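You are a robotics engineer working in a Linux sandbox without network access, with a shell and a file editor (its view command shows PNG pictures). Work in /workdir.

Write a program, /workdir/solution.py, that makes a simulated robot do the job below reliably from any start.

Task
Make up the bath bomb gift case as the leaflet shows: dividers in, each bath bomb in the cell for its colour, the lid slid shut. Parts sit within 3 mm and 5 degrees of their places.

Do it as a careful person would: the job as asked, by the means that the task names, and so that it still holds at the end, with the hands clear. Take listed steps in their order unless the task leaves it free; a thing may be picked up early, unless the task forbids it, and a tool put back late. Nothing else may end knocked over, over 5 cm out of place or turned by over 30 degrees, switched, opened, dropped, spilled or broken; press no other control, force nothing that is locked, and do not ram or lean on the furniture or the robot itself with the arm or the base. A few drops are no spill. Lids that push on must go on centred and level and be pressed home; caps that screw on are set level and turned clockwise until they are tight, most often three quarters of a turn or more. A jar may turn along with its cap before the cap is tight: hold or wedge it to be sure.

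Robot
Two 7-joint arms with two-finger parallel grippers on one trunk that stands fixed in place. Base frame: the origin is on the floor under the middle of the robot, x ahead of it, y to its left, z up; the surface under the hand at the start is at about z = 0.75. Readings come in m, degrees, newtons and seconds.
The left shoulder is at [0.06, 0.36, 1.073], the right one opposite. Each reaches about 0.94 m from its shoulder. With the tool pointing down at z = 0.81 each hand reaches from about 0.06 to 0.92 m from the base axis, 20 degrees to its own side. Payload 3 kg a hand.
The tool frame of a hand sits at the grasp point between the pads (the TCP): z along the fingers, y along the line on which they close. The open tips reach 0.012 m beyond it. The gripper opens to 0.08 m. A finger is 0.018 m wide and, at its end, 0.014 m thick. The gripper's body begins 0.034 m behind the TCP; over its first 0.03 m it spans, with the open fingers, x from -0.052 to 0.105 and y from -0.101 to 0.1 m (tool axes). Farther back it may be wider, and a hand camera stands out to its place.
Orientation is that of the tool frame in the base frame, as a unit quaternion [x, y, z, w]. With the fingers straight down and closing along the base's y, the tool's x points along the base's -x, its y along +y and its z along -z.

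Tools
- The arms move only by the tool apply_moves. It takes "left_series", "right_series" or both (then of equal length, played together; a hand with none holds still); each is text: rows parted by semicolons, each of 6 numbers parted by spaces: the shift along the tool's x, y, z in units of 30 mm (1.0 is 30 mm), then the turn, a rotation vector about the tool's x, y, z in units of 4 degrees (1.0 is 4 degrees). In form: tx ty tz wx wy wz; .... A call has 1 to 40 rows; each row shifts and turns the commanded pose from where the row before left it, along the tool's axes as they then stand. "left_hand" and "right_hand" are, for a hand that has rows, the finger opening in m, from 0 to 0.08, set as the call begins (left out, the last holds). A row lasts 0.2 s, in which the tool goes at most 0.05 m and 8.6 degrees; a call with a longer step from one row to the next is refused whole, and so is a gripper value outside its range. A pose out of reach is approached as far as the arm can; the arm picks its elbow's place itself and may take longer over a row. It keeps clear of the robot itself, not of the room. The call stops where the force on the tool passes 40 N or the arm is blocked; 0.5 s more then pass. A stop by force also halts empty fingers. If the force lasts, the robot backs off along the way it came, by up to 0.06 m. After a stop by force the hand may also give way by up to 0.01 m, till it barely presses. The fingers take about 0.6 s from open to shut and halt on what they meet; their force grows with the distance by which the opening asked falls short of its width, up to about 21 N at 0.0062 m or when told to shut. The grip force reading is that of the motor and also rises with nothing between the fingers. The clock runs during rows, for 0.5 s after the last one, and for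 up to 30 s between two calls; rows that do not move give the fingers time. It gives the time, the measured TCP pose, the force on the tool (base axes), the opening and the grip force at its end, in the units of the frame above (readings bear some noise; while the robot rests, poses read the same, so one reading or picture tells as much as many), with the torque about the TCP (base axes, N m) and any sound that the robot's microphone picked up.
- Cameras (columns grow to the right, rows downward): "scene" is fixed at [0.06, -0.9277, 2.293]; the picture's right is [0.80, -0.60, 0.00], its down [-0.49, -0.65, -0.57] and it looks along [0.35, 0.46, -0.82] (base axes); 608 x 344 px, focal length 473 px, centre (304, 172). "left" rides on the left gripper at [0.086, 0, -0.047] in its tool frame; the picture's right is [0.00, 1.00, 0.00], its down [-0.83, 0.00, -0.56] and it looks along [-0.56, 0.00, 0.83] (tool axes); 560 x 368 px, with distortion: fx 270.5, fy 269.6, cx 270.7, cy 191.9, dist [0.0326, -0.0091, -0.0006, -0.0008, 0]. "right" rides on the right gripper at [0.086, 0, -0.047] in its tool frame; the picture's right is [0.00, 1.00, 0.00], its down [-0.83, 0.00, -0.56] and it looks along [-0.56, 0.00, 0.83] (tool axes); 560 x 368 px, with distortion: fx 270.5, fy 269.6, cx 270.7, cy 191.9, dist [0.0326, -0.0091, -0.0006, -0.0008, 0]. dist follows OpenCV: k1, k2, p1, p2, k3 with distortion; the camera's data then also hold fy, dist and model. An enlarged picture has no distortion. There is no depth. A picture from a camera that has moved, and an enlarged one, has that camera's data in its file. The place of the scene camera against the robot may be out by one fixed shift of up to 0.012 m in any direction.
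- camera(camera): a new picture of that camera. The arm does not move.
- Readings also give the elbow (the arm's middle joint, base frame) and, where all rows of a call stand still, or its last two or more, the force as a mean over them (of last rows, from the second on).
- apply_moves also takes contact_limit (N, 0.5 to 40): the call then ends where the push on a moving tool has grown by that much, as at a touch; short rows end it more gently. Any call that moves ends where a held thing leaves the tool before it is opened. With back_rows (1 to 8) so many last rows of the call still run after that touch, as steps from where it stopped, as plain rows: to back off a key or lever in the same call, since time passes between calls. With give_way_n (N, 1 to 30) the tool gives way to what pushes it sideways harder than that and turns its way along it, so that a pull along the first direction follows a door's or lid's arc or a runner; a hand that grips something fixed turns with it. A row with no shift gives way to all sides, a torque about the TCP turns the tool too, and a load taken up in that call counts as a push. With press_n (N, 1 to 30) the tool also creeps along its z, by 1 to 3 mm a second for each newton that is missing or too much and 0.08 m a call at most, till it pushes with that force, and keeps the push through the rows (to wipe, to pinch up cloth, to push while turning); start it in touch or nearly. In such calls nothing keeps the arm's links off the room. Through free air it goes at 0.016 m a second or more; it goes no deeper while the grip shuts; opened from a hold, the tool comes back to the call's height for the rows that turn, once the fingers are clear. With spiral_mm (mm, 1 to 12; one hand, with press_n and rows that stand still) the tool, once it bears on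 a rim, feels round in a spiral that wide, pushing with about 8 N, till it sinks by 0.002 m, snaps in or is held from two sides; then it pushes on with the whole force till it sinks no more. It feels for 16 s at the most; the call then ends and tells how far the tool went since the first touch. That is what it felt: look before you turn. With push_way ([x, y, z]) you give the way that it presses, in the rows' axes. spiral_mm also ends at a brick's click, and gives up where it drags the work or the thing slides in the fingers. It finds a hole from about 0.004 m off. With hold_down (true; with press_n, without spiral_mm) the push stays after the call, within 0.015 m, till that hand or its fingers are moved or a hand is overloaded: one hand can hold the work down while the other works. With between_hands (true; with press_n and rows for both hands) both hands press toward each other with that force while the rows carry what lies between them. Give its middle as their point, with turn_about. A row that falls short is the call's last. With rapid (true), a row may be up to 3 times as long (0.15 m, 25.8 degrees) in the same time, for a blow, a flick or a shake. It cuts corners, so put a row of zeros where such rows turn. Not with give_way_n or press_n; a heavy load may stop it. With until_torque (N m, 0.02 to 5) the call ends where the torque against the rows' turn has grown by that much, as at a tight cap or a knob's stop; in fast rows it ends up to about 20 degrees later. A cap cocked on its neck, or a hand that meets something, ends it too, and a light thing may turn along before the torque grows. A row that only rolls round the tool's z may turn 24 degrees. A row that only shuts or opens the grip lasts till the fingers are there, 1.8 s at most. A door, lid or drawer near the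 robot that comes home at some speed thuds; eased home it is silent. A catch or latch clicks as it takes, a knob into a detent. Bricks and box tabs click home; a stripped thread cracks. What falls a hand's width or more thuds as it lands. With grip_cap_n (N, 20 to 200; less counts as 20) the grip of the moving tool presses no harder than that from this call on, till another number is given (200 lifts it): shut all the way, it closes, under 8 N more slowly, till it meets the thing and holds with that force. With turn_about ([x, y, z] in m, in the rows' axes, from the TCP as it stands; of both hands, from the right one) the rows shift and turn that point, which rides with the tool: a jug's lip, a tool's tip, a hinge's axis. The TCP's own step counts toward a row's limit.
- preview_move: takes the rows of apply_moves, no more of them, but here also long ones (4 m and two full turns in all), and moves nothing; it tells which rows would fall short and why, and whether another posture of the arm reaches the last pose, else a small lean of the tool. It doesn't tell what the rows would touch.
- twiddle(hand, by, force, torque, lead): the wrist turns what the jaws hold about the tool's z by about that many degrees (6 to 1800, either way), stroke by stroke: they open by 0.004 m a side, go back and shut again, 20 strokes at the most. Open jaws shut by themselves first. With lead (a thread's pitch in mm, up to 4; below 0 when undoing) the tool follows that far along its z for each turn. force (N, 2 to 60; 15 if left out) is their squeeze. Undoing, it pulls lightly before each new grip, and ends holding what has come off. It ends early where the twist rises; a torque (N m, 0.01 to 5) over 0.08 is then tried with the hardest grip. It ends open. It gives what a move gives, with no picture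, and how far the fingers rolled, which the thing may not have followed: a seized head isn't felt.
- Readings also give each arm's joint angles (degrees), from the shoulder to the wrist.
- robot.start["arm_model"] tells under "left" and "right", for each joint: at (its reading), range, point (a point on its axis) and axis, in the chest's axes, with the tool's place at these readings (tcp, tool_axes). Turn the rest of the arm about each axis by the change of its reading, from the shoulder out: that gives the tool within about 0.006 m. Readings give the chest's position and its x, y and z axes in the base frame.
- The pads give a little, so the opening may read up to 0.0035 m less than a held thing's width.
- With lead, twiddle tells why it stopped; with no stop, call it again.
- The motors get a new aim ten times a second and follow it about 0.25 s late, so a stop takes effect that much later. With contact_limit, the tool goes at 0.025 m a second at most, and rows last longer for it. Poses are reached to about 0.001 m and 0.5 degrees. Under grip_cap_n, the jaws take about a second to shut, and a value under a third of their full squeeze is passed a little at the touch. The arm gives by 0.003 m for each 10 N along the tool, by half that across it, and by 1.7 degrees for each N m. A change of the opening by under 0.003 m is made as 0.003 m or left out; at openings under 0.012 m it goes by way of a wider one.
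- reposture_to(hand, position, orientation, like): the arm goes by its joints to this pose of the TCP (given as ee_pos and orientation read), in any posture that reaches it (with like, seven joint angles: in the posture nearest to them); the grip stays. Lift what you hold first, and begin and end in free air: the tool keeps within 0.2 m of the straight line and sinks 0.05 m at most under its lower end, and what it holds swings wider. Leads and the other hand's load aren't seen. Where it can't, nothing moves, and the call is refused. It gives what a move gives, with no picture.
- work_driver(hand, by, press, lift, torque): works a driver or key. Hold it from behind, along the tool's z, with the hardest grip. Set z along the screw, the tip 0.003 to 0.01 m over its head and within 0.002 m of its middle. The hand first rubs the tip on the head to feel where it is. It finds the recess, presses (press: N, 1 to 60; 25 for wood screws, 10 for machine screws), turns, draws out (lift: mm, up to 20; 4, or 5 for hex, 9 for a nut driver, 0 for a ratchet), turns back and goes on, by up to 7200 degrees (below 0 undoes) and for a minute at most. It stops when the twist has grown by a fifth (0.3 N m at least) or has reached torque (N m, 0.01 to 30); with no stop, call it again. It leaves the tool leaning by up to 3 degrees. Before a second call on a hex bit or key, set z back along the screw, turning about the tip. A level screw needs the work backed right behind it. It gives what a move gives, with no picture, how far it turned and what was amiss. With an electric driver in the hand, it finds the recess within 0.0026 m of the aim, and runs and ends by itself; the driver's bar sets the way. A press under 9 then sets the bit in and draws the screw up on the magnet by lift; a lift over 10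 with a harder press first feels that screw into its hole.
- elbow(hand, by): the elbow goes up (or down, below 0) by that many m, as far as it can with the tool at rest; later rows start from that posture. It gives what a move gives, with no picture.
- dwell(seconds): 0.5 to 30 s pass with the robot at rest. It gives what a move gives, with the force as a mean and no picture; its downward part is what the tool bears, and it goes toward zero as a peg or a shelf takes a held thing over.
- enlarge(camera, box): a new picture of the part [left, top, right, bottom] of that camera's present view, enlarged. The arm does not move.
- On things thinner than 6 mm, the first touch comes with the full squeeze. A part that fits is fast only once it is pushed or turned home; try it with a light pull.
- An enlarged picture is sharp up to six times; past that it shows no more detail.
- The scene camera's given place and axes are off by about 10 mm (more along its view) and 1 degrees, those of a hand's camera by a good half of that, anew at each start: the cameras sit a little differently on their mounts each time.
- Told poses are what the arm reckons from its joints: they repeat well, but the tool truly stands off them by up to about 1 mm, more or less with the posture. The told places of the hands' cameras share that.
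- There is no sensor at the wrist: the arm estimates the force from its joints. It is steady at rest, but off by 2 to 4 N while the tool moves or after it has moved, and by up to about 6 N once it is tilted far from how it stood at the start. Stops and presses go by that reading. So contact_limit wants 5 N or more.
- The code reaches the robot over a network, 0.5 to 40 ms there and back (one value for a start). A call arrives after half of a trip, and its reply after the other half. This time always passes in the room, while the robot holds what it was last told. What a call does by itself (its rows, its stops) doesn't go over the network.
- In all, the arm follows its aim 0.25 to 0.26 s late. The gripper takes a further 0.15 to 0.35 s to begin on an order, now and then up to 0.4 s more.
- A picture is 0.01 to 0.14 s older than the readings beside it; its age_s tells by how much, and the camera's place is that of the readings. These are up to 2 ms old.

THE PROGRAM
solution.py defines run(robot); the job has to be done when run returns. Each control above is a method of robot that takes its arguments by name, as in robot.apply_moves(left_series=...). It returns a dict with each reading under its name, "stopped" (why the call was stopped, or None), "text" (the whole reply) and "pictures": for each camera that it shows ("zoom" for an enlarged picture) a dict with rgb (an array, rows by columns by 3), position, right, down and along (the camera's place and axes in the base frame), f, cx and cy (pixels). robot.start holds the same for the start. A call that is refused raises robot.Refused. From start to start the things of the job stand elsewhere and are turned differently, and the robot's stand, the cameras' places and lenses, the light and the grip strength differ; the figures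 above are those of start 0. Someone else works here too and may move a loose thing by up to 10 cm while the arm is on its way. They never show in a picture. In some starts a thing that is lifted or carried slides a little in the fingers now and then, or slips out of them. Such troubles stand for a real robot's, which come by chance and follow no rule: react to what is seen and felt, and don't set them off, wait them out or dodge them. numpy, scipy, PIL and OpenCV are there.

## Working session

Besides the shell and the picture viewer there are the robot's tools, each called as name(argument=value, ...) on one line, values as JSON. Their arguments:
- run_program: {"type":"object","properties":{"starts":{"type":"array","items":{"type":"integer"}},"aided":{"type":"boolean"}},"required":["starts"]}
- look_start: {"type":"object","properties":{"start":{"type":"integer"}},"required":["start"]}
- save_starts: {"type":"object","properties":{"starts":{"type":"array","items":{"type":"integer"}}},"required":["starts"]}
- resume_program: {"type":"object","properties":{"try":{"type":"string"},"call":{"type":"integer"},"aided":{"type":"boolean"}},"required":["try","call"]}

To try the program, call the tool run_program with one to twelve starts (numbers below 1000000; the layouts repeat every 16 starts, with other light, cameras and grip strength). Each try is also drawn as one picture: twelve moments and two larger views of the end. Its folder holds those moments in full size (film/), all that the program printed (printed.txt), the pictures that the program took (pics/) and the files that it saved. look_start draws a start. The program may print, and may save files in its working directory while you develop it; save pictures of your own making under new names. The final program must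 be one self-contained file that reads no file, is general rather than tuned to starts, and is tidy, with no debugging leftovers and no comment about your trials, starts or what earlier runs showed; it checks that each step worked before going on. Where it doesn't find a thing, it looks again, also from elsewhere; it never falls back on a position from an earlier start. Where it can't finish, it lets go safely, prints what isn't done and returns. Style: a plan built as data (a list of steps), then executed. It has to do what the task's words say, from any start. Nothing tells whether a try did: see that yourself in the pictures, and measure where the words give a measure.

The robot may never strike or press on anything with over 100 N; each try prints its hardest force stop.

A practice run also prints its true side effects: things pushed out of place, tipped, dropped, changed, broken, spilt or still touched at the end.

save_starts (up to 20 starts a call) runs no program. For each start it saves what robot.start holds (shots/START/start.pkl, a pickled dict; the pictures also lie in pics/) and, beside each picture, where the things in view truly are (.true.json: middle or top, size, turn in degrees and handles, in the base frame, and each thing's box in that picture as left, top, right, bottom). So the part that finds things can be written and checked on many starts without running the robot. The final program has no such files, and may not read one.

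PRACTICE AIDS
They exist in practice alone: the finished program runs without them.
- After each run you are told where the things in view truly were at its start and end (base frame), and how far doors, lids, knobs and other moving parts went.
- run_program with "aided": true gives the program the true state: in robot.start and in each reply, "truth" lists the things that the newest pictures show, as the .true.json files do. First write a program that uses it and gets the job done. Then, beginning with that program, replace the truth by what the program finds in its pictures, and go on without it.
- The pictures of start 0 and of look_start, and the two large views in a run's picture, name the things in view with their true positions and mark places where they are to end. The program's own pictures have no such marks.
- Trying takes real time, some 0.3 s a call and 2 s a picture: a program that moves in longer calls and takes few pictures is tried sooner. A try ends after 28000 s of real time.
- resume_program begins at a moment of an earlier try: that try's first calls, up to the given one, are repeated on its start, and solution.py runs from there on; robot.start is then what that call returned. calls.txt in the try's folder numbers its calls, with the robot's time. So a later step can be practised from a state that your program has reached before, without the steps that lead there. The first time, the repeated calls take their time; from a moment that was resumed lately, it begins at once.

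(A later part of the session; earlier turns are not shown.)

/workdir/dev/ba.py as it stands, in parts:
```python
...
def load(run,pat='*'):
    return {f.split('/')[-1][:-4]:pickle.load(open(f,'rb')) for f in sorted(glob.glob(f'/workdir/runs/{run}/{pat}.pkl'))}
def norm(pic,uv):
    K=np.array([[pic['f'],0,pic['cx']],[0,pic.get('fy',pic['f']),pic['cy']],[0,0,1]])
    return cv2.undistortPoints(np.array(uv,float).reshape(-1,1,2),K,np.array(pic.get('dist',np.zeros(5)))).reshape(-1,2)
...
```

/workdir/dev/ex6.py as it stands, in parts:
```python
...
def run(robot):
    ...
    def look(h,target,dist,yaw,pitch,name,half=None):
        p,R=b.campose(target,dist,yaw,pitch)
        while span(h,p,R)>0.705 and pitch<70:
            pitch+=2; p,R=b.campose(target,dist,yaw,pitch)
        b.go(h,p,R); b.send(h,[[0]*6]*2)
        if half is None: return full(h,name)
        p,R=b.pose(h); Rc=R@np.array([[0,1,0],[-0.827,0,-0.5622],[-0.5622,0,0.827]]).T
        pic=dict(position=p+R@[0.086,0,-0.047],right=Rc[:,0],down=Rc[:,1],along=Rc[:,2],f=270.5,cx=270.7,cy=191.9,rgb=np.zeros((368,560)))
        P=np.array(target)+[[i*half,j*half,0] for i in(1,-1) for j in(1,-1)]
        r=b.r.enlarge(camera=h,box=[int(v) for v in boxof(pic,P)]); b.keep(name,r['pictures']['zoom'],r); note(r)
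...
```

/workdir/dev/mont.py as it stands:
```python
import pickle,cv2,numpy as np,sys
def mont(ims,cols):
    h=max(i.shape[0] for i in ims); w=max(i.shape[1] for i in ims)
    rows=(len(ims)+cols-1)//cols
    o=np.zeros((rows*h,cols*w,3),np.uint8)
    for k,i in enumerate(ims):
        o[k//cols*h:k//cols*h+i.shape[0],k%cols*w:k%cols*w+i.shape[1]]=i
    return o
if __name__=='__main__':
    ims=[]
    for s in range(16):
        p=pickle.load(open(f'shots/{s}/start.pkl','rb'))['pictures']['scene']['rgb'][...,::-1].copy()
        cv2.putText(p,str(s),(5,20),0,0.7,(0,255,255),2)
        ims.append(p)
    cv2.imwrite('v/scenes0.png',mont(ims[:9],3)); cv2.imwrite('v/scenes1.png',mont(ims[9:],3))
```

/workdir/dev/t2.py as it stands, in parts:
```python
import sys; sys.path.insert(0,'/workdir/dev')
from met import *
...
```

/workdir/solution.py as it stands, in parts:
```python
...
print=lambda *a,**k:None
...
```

View /workdir/v/a.png

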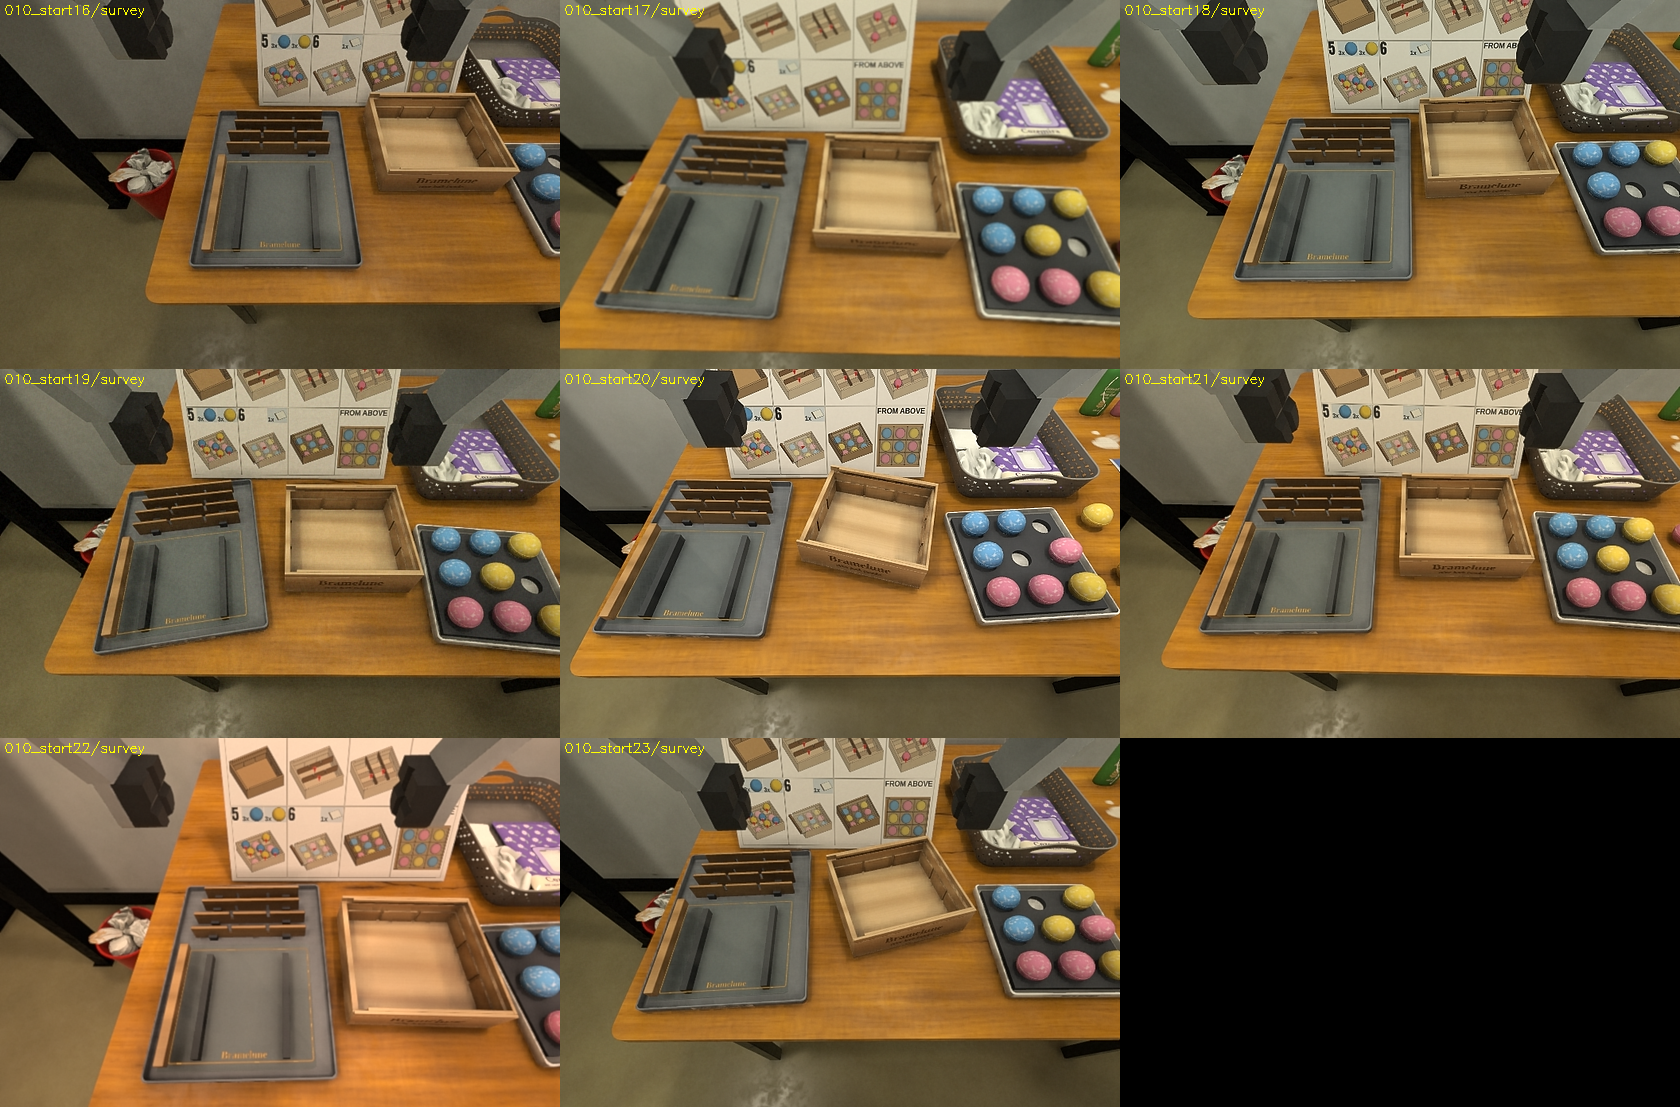

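View /workdir/v/b.png

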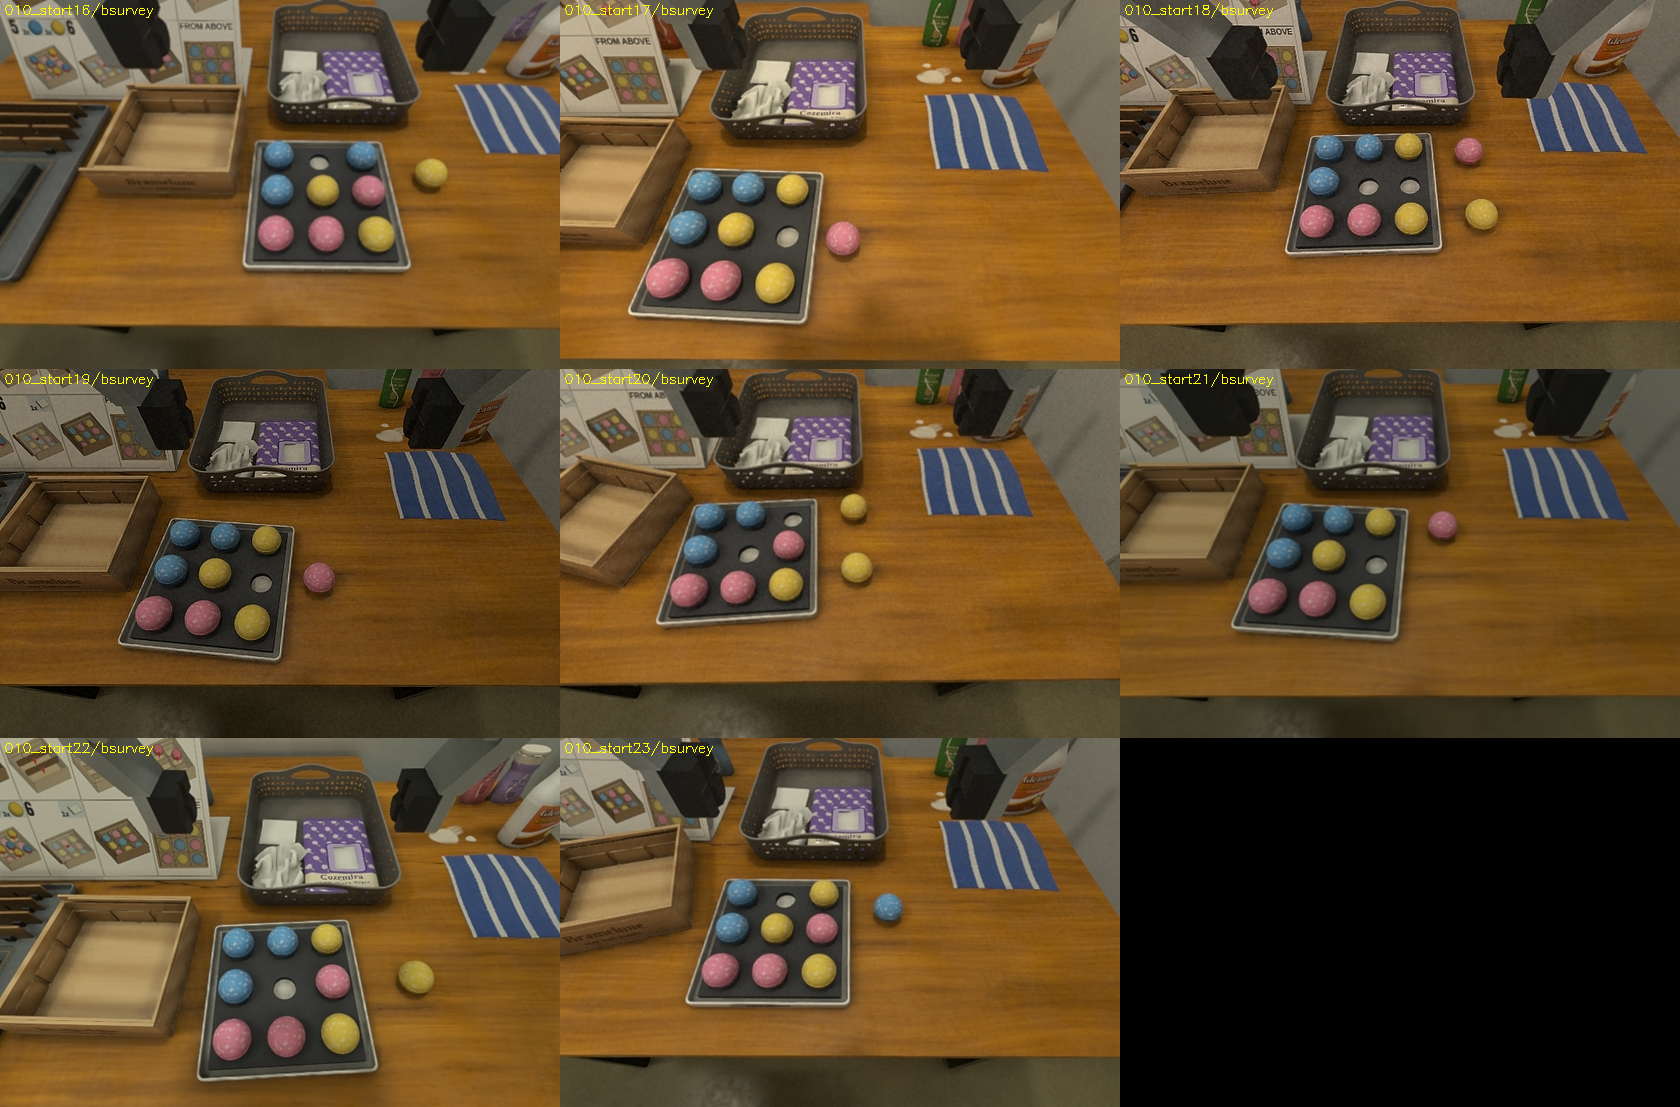

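```bash
mkdir -p /workdir/src && cd /workdir && cat > src/p0_base.py <<'E'
"""Make up the bath bomb gift case: dividers in, bombs in their cells, lid slid shut.

Lengths are in mm and angles in degrees. A pose is a 4x4 matrix. A thing's own frame has
X away from the robot, Y to the left (toward the open end of the case) and Z up.
"""
import cv2
import numpy as np
from numpy.linalg import inv, norm
from scipy.spatial.transform import Rotation


# ---------------------------------------------------------------- poses

def nudge(x=0.0, y=0.0, z=0.0, rx=0.0, ry=0.0, rz=0.0):
    """The pose with this shift and this rotation vector."""
    pose = np.eye(4)
    pose[:3, :3] = Rotation.from_rotvec([rx, ry, rz], degrees=True).as_matrix()
    pose[:3, 3] = x, y, z
    return pose


def gap(a, b):
    """The shift and rotation vector that lead from pose a to pose b, in a's axes."""
    step = inv(a) @ b
    return np.r_[step[:3, 3], Rotation.from_matrix(step[:3, :3]).as_rotvec(degrees=True)]


def carry(pose, points):
    return np.asarray(points, float) @ pose[:3, :3].T + pose[:3, 3]


def heading(pose):
    return np.degrees(np.arctan2(-pose[0, 1], pose[1, 1]))


def raised(pose, by):
    return nudge(z=by) @ pose


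def down(x, y, z, yaw=0.0):
    """A tool pose with the fingers straight down; at yaw 0 they close along Y."""
    return nudge(x, y, z, rz=yaw) @ nudge(ry=180)


# ---------------------------------------------------------------- the kit

TABLE = 750.0
BOTH = (1, -1)
FLOOR, LINER, LEDGE, RIM = 5.0, 35.0, 53.0, 63.0
SLOT_X, SLOT_Y, SLOT_WIDTH = 28.25, 31.25, 5.2
CELL_X, CELL_Y = 56.5, 62.5
DIVIDER_HEIGHT = 32.0
BOMB_RADIUS = 22.5


class Shape:
    """A thing as solid boxes, which hide, and straight edges, which are fitted to pictures.

    The outline is made of level edges that show from all round; it serves to search by.
    """

    def __init__(self, boxes, outline, details=(), spacing=3.0):
        self.boxes = np.sort(np.array(boxes, float).reshape(-1, 2, 3), axis=1)
        self.outline = np.sort(np.array(outline, float), axis=1)
        points, along = [], []
        for a, b in np.array(list(outline) + list(details), float):
            count = max(2, int(norm(b - a) / spacing))
            points += [a + (b - a) * (k + 0.5) / count for k in range(count)]
            along += [(b - a) / norm(b - a)] * count
        self.points, self.along = np.array(points), np.array(along)


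def along_x(x0, x1, y, z):
    return (x0, y, z), (x1, y, z)


def along_y(x, y0, y1, z):
    return (x, y0, z), (x, y1, z)


def upright(x, y, z0, z1):
    return (x, y, z0), (x, y, z1)


def case_shape(empty):
    boxes = [((-94, -103, 0), (94, -99, RIM))]
    outline = [along_x(-92, 92, -103, RIM), along_x(-84, 84, -99, RIM),
               along_x(-85, 85, 103, LEDGE), along_x(-84, 84, 95, LEDGE)]
    details = [along_x(-84, 84, -95, LEDGE)]
    for s in BOTH:
        boxes += [((s * 86, -103, 0), (s * 94, 103, LEDGE)), ((s * 90, -103, 0), (s * 94, 103, RIM)),
                  ((s * 86, -103, 58.3), (s * 94, 85, RIM)), ((-94, s * 95, 0), (94, s * 103, LEDGE)),
                  ((s * 83, -95, 0), (s * 86, 95, LINER - 2)), ((-86, s * 92, 0), (86, s * 95, LINER - 2))]
        outline += [along_y(s * 94, -101, 101, RIM), along_y(s * 86, -97, 83, RIM)]
        details += [along_y(s * 90, 87, 101, RIM), along_y(s * 86, -97, 83, 58.3)]
        details += [upright(s * 94, t * 103, 3, LEDGE) for t in BOTH]
        if empty:
            for a, b in ((-80, -34), (-22, 22), (34, 80)):
                details += [along_x(a, b, s * 92, LINER - 0.3), along_y(s * 83, a * 1.1, b * 1.1, LINER - 0.3)]
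            for side in (-SLOT_WIDTH / 2, SLOT_WIDTH / 2):
                details += [upright(s * 83, t * SLOT_Y + side, 8, LINER - 2) for t in BOTH]
                details += [upright(t * SLOT_X + side, s * 92, 8, LINER - 2) for t in BOTH]
    return Shape(boxes, outline, details)


def divider_shape(half, notches_up):
    """A divider that stands along Y, with its origin in the middle of its top."""
    runs = ((2 - half, -36), (-26.5, 26.5), (36, half - 2)) if notches_up else ((2 - half, half - 2),)
    outline = [along_y(s * 2, a, b, 0) for s in BOTH for a, b in runs]
    details = [along_x(-1.5, 1.5, s * (half - 0.5), -0.5) for s in BOTH]
    details += [upright(s * 2, t * half, 2 - DIVIDER_HEIGHT, -2) for s in BOTH for t in BOTH]
    shape = Shape([((-2, -half, -DIVIDER_HEIGHT), (2, half, 0))], outline, details, spacing=2.0)
    shape.half = half
    return shape


def lid_shape():
    """The lid, with its origin in the middle of the plate's underside; the plate itself is clear."""
    outline = [along_x(-82, 82, y, 20) for y in (88.5, 100.5)]
    outline += [along_y(s * 84, 89.5, 99.5, 20) for s in BOTH]
    outline += [along_y(s * x, -93, 84, 4) for s in BOTH for x in (79.4, 80.6)]
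    outline += [along_x(-76, 76, y, 4) for y in (-97.7, -96.5)]
    details = [upright(s * 84, y, 6, 18) for s in BOTH for y in (88.5, 100.5)]
    return Shape([((-84, 88.5, 4), (84, 100.5, 20))], outline, details)


def tray_shape():
    outline = [along_y(s * x, -112, 112, 22) for s in BOTH for x in (160, 157)]
    outline += [along_x(-147, 147, s * y, 22) for s in BOTH for y in (125, 122)]
    return Shape([((-160, -125, 0), (160, 125, 4))], outline, spacing=5.0)


EMPTY_CASE, CASE = case_shape(True), case_shape(False)
LONG, SHORT = divider_shape(94.3, True), divider_shape(85.3, False)
LID, TRAY = lid_shape(), tray_shape()

E
cat > src/p1_vision.py <<'E'

# ---------------------------------------------------------------- seeing

MOUNT = nudge(86, 0, -47.5) @ nudge(ry=-34.2) @ nudge(rz=90)
LEVEL = (30, 30, 1.0, 0.1, 0.1, 10)
FREE = (30, 30, 30, 3, 3, 10)


def hides(boxes, eye, points):
    """Which of the points lie behind one of the boxes, seen from the eye."""
    ray = (points - eye)[:, None] + 1e-9
    a, b = (boxes[:, 0] + 0.25 - eye) / ray, (boxes[:, 1] - 0.25 - eye) / ray
    enter, leave = np.minimum(a, b).max(2), np.maximum(a, b).min(2)
    return ((enter < leave) & (enter < 1) & (leave > 0)).any(1)


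def sample(image, pixels):
    flat = pixels.reshape(len(pixels), -1, 2).astype(np.float32)
    values = cv2.remap(image, flat, None, cv2.INTER_CUBIC, borderMode=cv2.BORDER_REPLICATE)
    return values.reshape(pixels.shape[:-1] + image.shape[2:])


class View:
    """An undistorted picture from a hand's camera. arm.eye corrects the told place of the camera."""

    def __init__(self, picture, arm):
        self.arm = arm
        self.rgb = picture["rgb"]
        self.focal = picture["f"]
        self.centre = np.array([picture["cx"], picture["cy"]]) - 0.5
        self.size = np.array(self.rgb.shape[1::-1])
        self.told = nudge(*1000 * np.asarray(picture["position"]))
        axes = np.c_[picture["right"], picture["down"], picture["along"]]
        self.told[:3, :3] = Rotation.from_matrix(axes).as_matrix()
        self.tool = self.told @ inv(MOUNT)
        self.tone = np.log(self.rgb.astype(np.float32) + 15)
        inner = arm.opening / 2
        fingers = [((-x, s * (inner - 2), -60), (x, s * (inner + width), z))
                   for s in BOTH for x, width, z in ((12, 20, 14), (16, 55, -6))]
        self.blockers = [(self.tool, np.sort(np.array(fingers), axis=1))]

    @property
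    def camera(self):
        return self.told @ self.arm.eye

    def project(self, points, camera=None):
        """The pixels of these points, and the pixels per mm there."""
        local = carry(inv(self.camera if camera is None else camera), points)
        scale = self.focal / np.maximum(local[..., 2], 1.0)
        return local[..., :2] * scale[..., None] + self.centre, scale

    def shows(self, points, margin=3.0):
        pixels, _ = self.project(points)
        seen = ((pixels > margin) & (pixels < self.size - 1 - margin)).all(1)
        for pose, boxes in self.blockers:
            back = inv(pose)
            seen &= ~hides(boxes, carry(back, self.camera[:3, 3]), carry(back, points))
        return seen

    def edges(self, shape, pose, radius):
        """For the shape's points in view: their numbers, the edge found near each, its normal, the scale,
        and whether there was an edge."""
        points = carry(pose, shape.points)
        pixels, scale = self.project(points)
        tangent = self.project(carry(pose, shape.points + shape.along))[0] - pixels
        length = norm(tangent, axis=1)
        seen = self.shows(points) & (length > 0.25 * scale)
        seen &= ~hides(shape.boxes, carry(inv(pose), self.camera[:3, 3]), shape.points)
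        which = np.flatnonzero(seen)
        pixels, scale, tangent = pixels[which], scale[which], tangent[which]
        normal = np.c_[-tangent[:, 1], tangent[:, 0]] / length[which, None]
        if not len(which):
            return which, pixels, normal, scale, np.zeros(0, bool)
        blur = max(0.8, 0.2 * np.median(scale))
        step = np.maximum(radius * scale, 2.0) / 12
        across = np.arange(-13, 14)[:, None, None] * (step[:, None] * normal)[:, None, None]
        lengthwise = np.linspace(-1, 1, 5)[:, None] * tangent[:, None, None]
        image = cv2.GaussianBlur(self.tone, (0, 0), blur)
        taps = pixels[:, None, None] + across + lengthwise
        half = 0.6 * normal[:, None, None]
        slope = norm((sample(image, taps + half) - sample(image, taps - half)).mean(2), axis=2) * blur
        middle = slope[:, 1:-1]
        peak = (middle >= slope[:, :-2]) & (middle > slope[:, 2:]) & (middle > 0.02)
        merit = peak * middle / (middle + 0.05) * np.exp(-0.5 * (np.arange(-12, 13) / 10) ** 2)
        best, row = merit.argmax(1), np.arange(len(which))
        a, b, c = slope[row, best], slope[row, best + 1], slope[row, best + 2]
        shift = (best - 12 + np.clip(0.5 * (a - c) / (a - 2 * b + c - 1e-9), -1, 1)) * step
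        return which, pixels + shift[:, None] * normal, normal, scale, peak.any(1)


def solve(misses, x, play, tolerance):
    """Robust least squares from x on; play is how far each number may stray from zero."""
    play = np.maximum(np.asarray(play, float), 1e-4)
    for _ in range(4):
        miss = misses(x)
        slopes = np.array([(misses(x + 0.01 * unit) - miss) / 0.01 for unit in np.eye(len(x))])
        weighted = slopes / (1 + (miss / tolerance) ** 2)
        x = x - np.linalg.solve(weighted @ slopes.T + np.diag(play ** -2), weighted @ miss + x / play ** 2)
    return x


def refine(views, shape, pose, play=LEVEL, radii=(2.5, 1.5, 1.0), eye_play=None):
    """Fit the shape's edges to the views. Gives the pose and the share of its edges that is borne out.

    With eye_play the place of the camera on its mount is fitted too.
    """
    arm = views[0].arm
    first_eye, x = arm.eye, np.zeros(6 if eye_play is None else 12)
    for radius in radii:
        found = [view.edges(shape, pose @ nudge(*x[:6]), radius) for view in views]

        def misses(x):
            points = carry(pose @ nudge(*x[:6]), shape.points)
            eye = first_eye @ nudge(*x[6:])
            return np.concatenate([
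                (((view.project(points[which], view.told @ eye)[0] - hit) * normal).sum(1) / scale)[ok]
                for view, (which, hit, normal, scale, ok) in zip(views, found)])

        if sum(ok.sum() for *_, ok in found) < 10:
            return pose, 0.0
        x = solve(misses, x, tuple(play) + tuple(eye_play or ()), radius / 4)
        arm.eye = first_eye @ nudge(*x[6:])
    allowed = np.concatenate([np.maximum(0.5, 0.6 / scale)[ok] for *_, scale, ok in found])
    return pose @ nudge(*x[:6]), (abs(misses(x)) < allowed).sum() / sum(len(which) for which, *_ in found)


def search(view, shape, guess, reach, turn, rises=(0,), count=3):
    """The level poses near the guess at which the shape's outline best lies on the picture's edges."""
    cell = 1.0 if reach < 25 else 1.5
    span = int(reach / cell)
    rim = np.ceil(abs(shape.outline[..., :2]).max((0, 1)) / cell).astype(int) + 10
    size = 2 * (span + rim) + 1
    camera = view.camera
    lens = np.c_[np.eye(3)[:, :2] * view.focal, np.r_[view.centre, 1], np.zeros(3)] @ inv(camera)
    scale = view.project(guess[:3, 3])[1]
    image = cv2.GaussianBlur(view.tone, (0, 0), max(0.5, 0.4 * scale * cell))
    peaks = []
    for rise in rises:
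        for yaw in np.linspace(-turn, turn, 2 * int(np.ceil(turn / 1.25)) + 1):
            base = nudge(*guess[:2, 3], guess[2, 3] + rise, rz=heading(guess) + yaw)
            score, total = np.zeros((2 * span + 1, 2 * span + 1), np.float32), 0
            for z in np.unique(shape.outline[:, 0, 2]):
                grid = np.array([[cell, 0, -cell * (size[0] // 2)], [0, cell, -cell * (size[1] // 2)], [0, 0, z], [0, 0, 1]])
                flat = cv2.warpPerspective(image, lens @ base @ grid, tuple(size), borderMode=cv2.BORDER_REPLICATE,
                                           flags=cv2.INTER_LINEAR | cv2.WARP_INVERSE_MAP)
                lines = [line_strength(flat, axis) for axis in (0, 1)]
                for a, b in shape.outline[shape.outline[:, 0, 2] == z] / cell:
                    axis = int(a[0] == b[0])
                    length = int(b[axis] - a[axis]) | 1
                    col, row = np.round((a + b)[:2] / 2).astype(int) + rim
                    summed = cv2.blur(lines[axis], (1, length) if axis else (length, 1))
                    score += length * summed[row:row + 2 * span + 1, col:col + 2 * span + 1]
                    total += length
            for _ in range(count):
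                _, top, _, (col, row) = cv2.minMaxLoc(score)
                peaks.append((top / total, base @ nudge((col - span) * cell, (row - span) * cell)))
                cv2.circle(score, (col, row), 4, -1e6, -1)
    best = []
    for _, pose in sorted(peaks, key=lambda peak: -peak[0]):
        if len(best) < count and all(norm(gap(other, pose)[:2]) > 3 for other in best):
            best.append(pose)
    return best


def line_strength(flat, axis):
    """How much each place of a top-down picture stands out as an edge that runs along X (0) or Y (1)."""
    lengthwise, across = ((1, 9), (9, 1)) if axis else ((9, 1), (1, 9))
    slope = cv2.blur(cv2.Sobel(flat, cv2.CV_32F, axis, 1 - axis, ksize=1), lengthwise)
    slope = np.sqrt(cv2.transform(slope * slope, np.ones((1, 3))))
    slope = slope / (slope + 0.2)
    return slope - 0.7 * cv2.blur(slope, across)


def locate(view, shape, guess, reach, turn, play=LEVEL, rises=(0,)):
    """Search, then fit. Gives the best pose and its share of edges borne out."""
    fits = [refine([view], shape, pose, play) for pose in search(view, shape, guess, reach, turn, rises)]
    return max(fits, key=lambda fit: fit[1])

E
cat > dev/dv.py <<'E'
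import sys,glob,pickle,time,json
sys.path.insert(0,'/workdir/dev')
from mont import mont
for f in ('p0_base','p1_vision'): exec(open(f'/workdir/src/{f}.py').read())
np.set_printoptions(suppress=True,linewidth=200,precision=2)
class FakeArm:
    def __init__(s,opening=80): s.eye=np.eye(4); s.opening=opening
RUNS=sorted(glob.glob('/workdir/runs/01[01]_start*'),key=lambda r:int(r.split('start')[1]))
def getview(run,name,arm): return View(pickle.load(open(f'{run}/{name}.pkl','rb'))['pic'],arm)
def truth(run,name):
    T=[t for t in pickle.load(open(run+'/truth.pkl','rb')).values() if name in t['name']]
    return sorted(T,key=lambda t:t['centre'][0])
def tpose(t,z): return nudge(t['centre'][0]*1e3,t['centre'][1]*1e3,z,rz=t['yaw']+90)
def overlay(view,items,label='',S=1):
    im=cv2.resize(view.rgb[...,::-1].copy(),None,fx=S,fy=S,interpolation=cv2.INTER_CUBIC)
    for shape,pose in items:
        w,hit,n,sc,ok=view.edges(shape,pose,1.0)
        u=view.project(carry(pose,shape.points[w]))[0]
        good=ok&(norm(u-hit,axis=1)<np.maximum(0.5*sc,0.6))
        for p,g in zip(np.round((u+.5)*S-.5).astype(int),good):
            im[max(p[1],0):p[1]+1+(S>1),max(p[0],0):p[0]+1+(S>1)]=(0,255,0) if g else (255,0,255)
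    im=im[::-1,::-1].copy(); cv2.putText(im,label,(4,14),0,0.45,(0,255,255),1); return im
E
cat > dev/t3.py <<'E'
from dv import *
ims=[]
for run in RUNS:
    arm=FakeArm(); v=getview(run,'survey',arm); t0=time.time()
    tc=tpose(truth(run,'case')[0],750); tl=tpose(truth(run,'lid')[0],772)
    c,s=locate(v,CASE,nudge(700,0,750),200,22,play=FREE)
    t1=time.time()
    k,sk=locate(v,TRAY,nudge(680,280,750),200,15,play=FREE)
    print(run[-2:],gap(tc,c),round(s,2),round(t1-t0,1),'tray',gap(tl@nudge(60,-2,-22),k),round(sk,2))
    ims.append(overlay(v,[(CASE,c),(TRAY,k)],run[-2:]))
cv2.imwrite('/workdir/v/a.png',mont(ims[:12],3))
E
cd dev && python3 t3.py
```

```text
16 [ 4.95  4.18  3.97  0.49 -0.08  0.01] 0.82 0.6 tray [ 5.04  5.06 -1.02  0.76 -0.22  0.17] 0.75
17 [-7.89  2.1   2.13  0.56 -1.15 -0.42] 0.68 0.6 tray [-1.42 -6.7   6.11 -1.67  0.38 -0.65] 0.59
18 [-21.     7.67   3.31  -0.37   1.02   0.31] 0.83 0.6 tray [-16.28   9.48  -0.38  -0.06  -0.05   0.28] 0.87
19 [ 0.3   4.66 -2.33  0.36 -0.57 -0.11] 0.87 0.6 tray [21.52  1.01 -1.43  0.63 -0.24  0.22] 0.66
20 [ 0.59 -3.46  2.25 -0.09 -0.17  0.14] 0.83 0.6 tray [-6.5  -8.72  1.36  0.28  0.06 -0.09] 0.75
21 [-7.11  0.88  0.88  0.02  0.44 -0.63] 0.88 0.6 tray [-46.81  34.52   0.04   0.06  -0.35  -2.99] 0.61
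22 [ 3.06  5.27 -1.24  0.55 -0.74 -0.29] 0.81 0.6 tray [23.24  4.23 -3.44  0.23 -1.11  0.03] 0.78
23 [ 2.7  -0.29  0.27 -0.72  0.18  0.37] 0.74 0.6 tray [ 3.62 -4.46 -1.72 -0.29 -0.34  0.13] 0.71
24 [ 0.62  2.64  1.57  0.47 -0.62  0.37] 0.8 0.6 tray [-5.89 -0.52  3.32 -0.22  0.47  0.41] 0.59
25 [-24.8    2.72   2.59   0.53   0.03  -0.41] 0.6 0.6 tray [-15.51  -4.22  -0.02  -0.24   0.42  -0.6 ] 0.52
26 [ 5.28 -5.5  -1.21 -0.34  0.2  -0.78] 0.86 0.6 tray [15.44 -4.76  0.6   0.74 -0.11  0.13] 0.87
27 [-2.24 -4.63 -1.48  0.17 -1.06  0.51] 0.76 0.6 tray [ 6.57 -8.71  2.34  0.18  0.4   0.02] 0.64
28 [-0.92 -3.44 -0.79 -0.3  -0.28 -0.31] 0.85 0.5 tray [-2.04 -8.51  0.11 -0.22 -0.18 -0.08] 0.69
29 [-0.34  0.7   0.27  0.12 -0.2  -0.01] 0.7 0.5 tray [-5.76 -6.05  2.35 -0.56  0.79  0.51] 0.52
30 [-10.06   5.29   3.57  -0.5    0.32  -0.17] 0.8 0.5 tray [-5.95  4.63  1.53  0.46 -0.21 -0.16] 0.83
31 [-3.24 -3.2   4.77 -0.3   0.69 -0.3 ] 0.87 0.5 tray [-5.7  -2.39  0.72  0.11 -0.02  0.15] 0.79
```

```bash
cd /workdir/dev && cat > t4.py <<'E'
from dv import *
EYE=(12,12,12,1,1,1)
out={}
for run in RUNS:
    t0=time.time(); arm=FakeArm(); v=getview(run,'survey',arm)
    tc=tpose(truth(run,'case')[0],750)
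    c,s=locate(v,CASE,nudge(700,0,750),200,22,play=FREE)
    views=[];own=[];ss=[]
    for k in range(4):
        v=getview(run,'lc%d'%k,arm)
        p,s=locate(v,EMPTY_CASE,nudge(*c[:2,3],750,rz=heading(c)),35,3,play=FREE,rises=(-12,-6,0,6,12))
        views.append(v);own.append(inv(v.camera)@p);ss.append(s)
    corners=np.array([(a*90,b*100,50) for a in BOTH for b in BOTH],float)
    c0=nudge(*c[:2,3],750,rz=heading(c))
    def misses(x): return np.concatenate([(carry(v.told@nudge(*x[6:])@o,corners)-carry(c0@nudge(*x[:6]),corners)).ravel() for v,o in zip(views,own)])
    x=solve(misses,np.zeros(12),(50,50,3,.1,.1,10)+EYE,100); x=solve(misses,x,(50,50,3,.1,.1,10)+EYE,1); m=abs(misses(x)).max()
    arm.eye=nudge(*x[6:]); c=c0@nudge(*x[:6])
    c,s=refine(views,EMPTY_CASE,c,(30,30,3,.05,.05,10),(1.5,1,.8),EYE)
    per=np.array([gap(c,refine([v],EMPTY_CASE,c,(3,3,3,.01,.01,3),(.8,.8))[0]) for v in views])
    print(run[-2:],np.round(ss,2),round(m,1),'case',gap(tc,c)[[0,1,2,5]],'eye',gap(np.eye(4),arm.eye),round(s,2),'per',abs(per).max(0)[[0,1,2,5]],round(time.time()-t0,1))
    out[run]=(arm.eye,c)
pickle.dump(out,open('cal16.pkl','wb'))
E
python3 t4.py
```

```text
16 [0.98 0.91 0.94 0.78] 4.4 case [ 0.37 -0.71  0.62 -0.3 ] eye [ 0.7  -4.98  3.75  0.17 -0.7  -0.05] 0.94 per [0.15 0.09 0.23 0.01] 1.9
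17 [0.95 0.82 0.71 0.91] 0.5 case [-0.4   0.28 -0.19  0.31] eye [-4.68  4.13 -2.82 -0.55  0.32 -0.85] 0.83 per [0.1  0.19 0.17 0.03] 2.0
18 [0.96 0.89 0.91 0.7 ] 9.9 case [ 1.34  1.    5.88 -0.18] eye [-2.22  6.87  7.7  -0.54 -0.6   0.56] 0.76 per [1.48 0.33 0.23 0.04] 2.0
19 [0.77 0.9  0.86 0.7 ] 9.5 case [ 1.97  1.55  5.38 -1.79] eye [ 4.11  7.16 -6.79  0.4  -1.1   1.27] 0.68 per [0.38 0.78 0.4  0.11] 2.0
20 [0.97 0.94 0.94 0.97] 0.4 case [ 0.33 -1.03 -0.51  0.24] eye [ 2.5  -0.7   2.81 -0.    0.07 -0.04] 0.96 per [0.13 0.15 0.23 0.04] 2.0
21 [0.96 0.88 0.96 0.77] 8.8 case [ 1.9   1.24  2.71 -0.54] eye [ 3.99 -0.63 -1.46  0.15 -0.77 -0.28] 0.79 per [0.96 0.2  0.09 0.06] 2.0
22 [0.96 0.91 0.83 0.97] 0.5 case [ 0.9   0.99  0.47 -0.81] eye [-0.31  3.22 -1.9   0.52 -0.47  0.25] 0.88 per [0.4  0.31 0.34 0.08] 1.9
23 [0.97 0.82 0.78 0.91] 3.9 case [-0.03  0.36  0.88  0.2 ] eye [ 2.18  2.04 -9.68  0.44 -0.39  0.37] 0.9 per [0.21 0.13 0.18 0.03] 1.9
24 [0.96 0.89 0.95 0.78] 4.7 case [-0.61  0.27  0.18  0.11] eye [-0.18  0.06  1.05  0.18 -0.1  -0.23] 0.94 per [0.12 0.07 0.26 0.02] 1.9
25 [0.89 0.71 0.67 0.81] 0.5 case [-0.47  0.31 -1.16 -1.24] eye [ 3.47  3.81 -1.58 -0.18 -0.84  0.32] 0.78 per [0.21 0.16 0.1  0.07] 2.0
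26 [0.74 0.78 0.73 0.76] 8.4 case [ 1.94  1.49  0.46 -0.82] eye [ 6.42 -5.71 -0.86 -0.4  -0.09  0.25] 0.56 per [0.98 0.55 1.03 0.31] 2.0
27 [0.96 0.87 0.94 0.94] 0.3 case [-0.66 -0.21 -0.08  0.26] eye [ 4.25 -1.54  2.9   0.67  0.05  0.17] 0.92 per [0.05 0.04 0.11 0.03] 1.9
28 [0.97 0.91 0.87 0.95] 0.3 case [ 0.36  0.46  0.04 -0.94] eye [ 3.41  2.33 -0.4   0.01 -0.08  0.6 ] 0.91 per [0.03 0.11 0.11 0.03] 2.0
29 [0.83 0.71 0.53 0.83] 12.7 case [-0.02  0.47 -1.19 -0.51] eye [-1.91 -3.29  0.68 -0.57  0.24  0.52] 0.7 per [0.24 0.29 0.36 0.05] 2.0
30 [0.96 0.93 0.95 0.79] 4.9 case [ 0.21  1.05  1.48 -0.34] eye [-3.55  3.4   4.13  0.42 -0.26  0.38] 0.93 per [0.17 0.16 0.28 0.06] 2.0
31 [0.98 0.91 0.96 0.79] 8.6 case [ 1.05  0.95  0.1  -0.29] eye [ 2.29 -5.33  5.74 -0.72  0.19  0.11] 0.97 per [0.13 0.22 0.26 0.02] 2.0
```

```bash
cd /workdir/dev && cat > t5.py <<'E'
from dv import *
ims=[]
for r,k in((0,3),(2,3),(10,0),(13,2),(9,2),(1,2)):
    run=RUNS[r];arm=FakeArm(); tc=tpose(truth(run,'case')[0],750)
    v=getview(run,'lc%d'%k,arm)
    C=search(v,EMPTY_CASE,tc,35,3,(-12,-6,0,6,12),8)
    F=[refine([v],EMPTY_CASE,p,FREE) for p in C]
    for p,(q,s) in zip(C,F): print(r,gap(tc,p)[[0,1,2,5]],gap(tc,q),round(s,2))
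    ims.append(overlay(v,[(EMPTY_CASE,max(F[:3],key=lambda f:f[1])[0])],run[-2:],1.5))
cv2.imwrite('/workdir/v/a.png',mont(ims,2))
E
sed -i 's/S>1/int(S>1)/g' dv.py; python3 t5.py
```

```text
0 [ 4.5 10.5  0.   0. ] [ 4.86 10.87 -0.53  0.45  0.09  0.12] 0.72
0 [4.5 1.5 0.  0. ] [ 5.29  2.96 -0.97  0.61 -0.    0.22] 0.79
0 [1.5 6.  6.  0. ] [ 2.73  5.73  5.07 -0.06 -0.51 -0.32] 0.76
0 [-4.5 10.5  0.   0. ] [-2.97 10.77 -0.41  0.4  -0.04  0.14] 0.54
0 [-4.5  1.5  0.   0. ] [-2.66  2.76 -0.68  0.48 -0.12  0.16] 0.61
0 [ 13.5   1.5 -12.    0. ] [ 14.97   2.21 -13.42   0.3   -1.15   0.07] 0.61
0 [12.  10.5  0.   0. ] [12.89 11.01 -0.81  0.51  0.15  0.16] 0.61
0 [-7.5  6.   6.   0. ] [-5.87  5.69  5.37 -0.47 -0.2   0.05] 0.59
2 [-9.   -0.16 -6.    1.  ] [-11.12  -0.08  -4.15  -0.1    0.24   0.64] 0.69
2 [-9.16  8.84 -6.    1.  ] [-10.94   8.56  -4.48  -0.42   0.18   0.42] 0.68
2 [-28.52   1.    12.     1.  ] [-27.23   1.13  11.79  -0.2    0.15   0.57] 0.68
2 [ -7.79  16.37 -12.     1.  ] [ -7.24  15.77 -12.17  -0.27   0.31   0.6 ] 0.58
2 [-1.5  -0.03 -6.    1.  ] [-3.4   0.12 -4.31 -0.04  0.46  0.7 ] 0.64
2 [ -7.58   4.37 -12.     1.  ] [ -7.45   4.56 -11.72  -0.25   0.41   0.48] 0.63
2 [-1.5  9.  -6.   0. ] [-2.65  8.93 -5.04 -0.24  0.24  0.44] 0.62
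2 [-19.52   1.16  12.     1.  ] [-19.38   1.28  11.63  -0.12   0.2    0.61] 0.77
10 [  9.05   2.84 -12.    -1.  ] [  9.51   2.28 -12.05   0.49  -0.21  -0.28] 0.6
10 [  8.89  -6.16 -12.    -1.  ] [  9.03  -5.98 -11.81   0.44  -0.06  -0.31] 0.58
10 [-9.  0. 12. -0.] [-8.08 -0.22 11.71  0.22 -0.67 -0.3 ] 0.69
10 [ 6.  0. -6. -0.] [ 7.34  0.1  -7.06  0.38 -0.25 -0.26] 0.74
10 [ 6.  -7.5 -6.  -0. ] [ 7.09 -8.   -6.9   0.31 -0.19 -0.32] 0.77
10 [-4.5 -4.5  0.  -0. ] [-6.16 -4.14  2.19  0.13  0.54 -0.45] 0.67
10 [ 1.4  -6.03  6.   -1.  ] [-0.35 -5.72  6.48  0.64  0.62 -0.01] 0.77
10 [-1.5   0.03 12.   -1.  ] [-1.96 -0.3  11.76  0.17  0.24 -0.4 ] 0.67
13 [-0.   1.5  0.  -0. ] [-0.19  1.29 -0.7  -0.01  0.39  0.01] 0.48
13 [-0.  10.5  0.  -0. ] [-0.23  9.19 -0.66 -0.29  0.63  0.02] 0.4
13 [ 9.   1.5  0.  -0. ] [ 8.62  1.53 -0.56  0.84 -0.15  0.08] 0.49
13 [ 1.5  7.5 12.  -0. ] [ 1.43  5.86 10.54 -1.41  0.23 -0.11] 0.52
13 [ -0.  -10.5   0.   -0. ] [ -1.38 -10.76   1.16   0.23   1.74   0.18] 0.43
13 [  7.5   4.5 -12.   -0. ] [  7.47   3.56 -13.53  -0.12   0.5    0.01] 0.51
13 [-7.5  7.5 12.  -0. ] [-7.08  6.31 11.26 -0.27 -0.23 -0.04] 0.54
13 [-0.  19.5  0.  -0. ] [ 0.85 19.28 -2.09  0.21 -0.6   0.21] 0.29
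9 [-2.95  3.05 -6.   -1.  ] [-3.02  3.92 -4.25  0.76 -0.05 -0.62] 0.69
9 [-2.79 12.05 -6.   -1.  ] [-2.86 12.12 -5.23  0.48 -0.1  -0.71] 0.52
9 [ 6.05  2.89 -6.   -1.  ] [ 5.19  3.74 -4.31  0.5  -0.14 -0.61] 0.56
9 [-11.95   3.21  -6.    -1.  ] [-12.02   3.3   -5.41  -0.5    0.34  -0.68] 0.65
9 [-10.32  10.68   6.    -1.  ] [-10.74  10.08   7.8    0.68  -0.61  -0.56] 0.62
9 [-3.08 -4.45 -6.   -1.  ] [-3.23 -4.04 -4.69  1.18  0.05 -0.64] 0.45
9 [  3.08   4.45 -12.    -1.  ] [  1.83   4.49 -11.06   0.17   0.17  -0.69] 0.55
9 [ -3.37 -20.94  -6.    -1.  ] [ -3.71 -19.99  -3.97   0.67   0.35  -0.77] 0.43
1 [-4.39  6.08 -6.   -1.  ] [-5.19  5.8  -4.69  0.57  0.52 -0.61] 0.7
1 [-4.26 13.58 -6.   -1.  ] [-5.25 13.29 -4.32 -0.36  0.69 -0.59] 0.51
1 [ 4.6   5.92 -6.   -1.  ] [ 4.32  5.98 -4.61  1.41  0.63 -0.67] 0.55
1 [-4.53 -1.42 -6.   -1.  ] [-4.78 -2.35 -5.2  -0.87  1.08 -1.25] 0.44
1 [-3.95 31.57 -6.   -1.  ] [-4.98 31.88 -4.28 -0.9   1.47 -1.1 ] 0.36
1 [-4.5 -6.  -6.  -0. ] [-5.43 -6.26 -4.82  0.63  0.62 -0.44] 0.44
1 [ -4.68 -10.42  -6.    -1.  ] [-5.83 -9.39 -3.64  0.51  1.11 -0.62] 0.5
1 [-2.82 10.55  6.   -1.  ] [-3.38 10.1   6.67 -0.49  0.95 -0.79] 0.63
```

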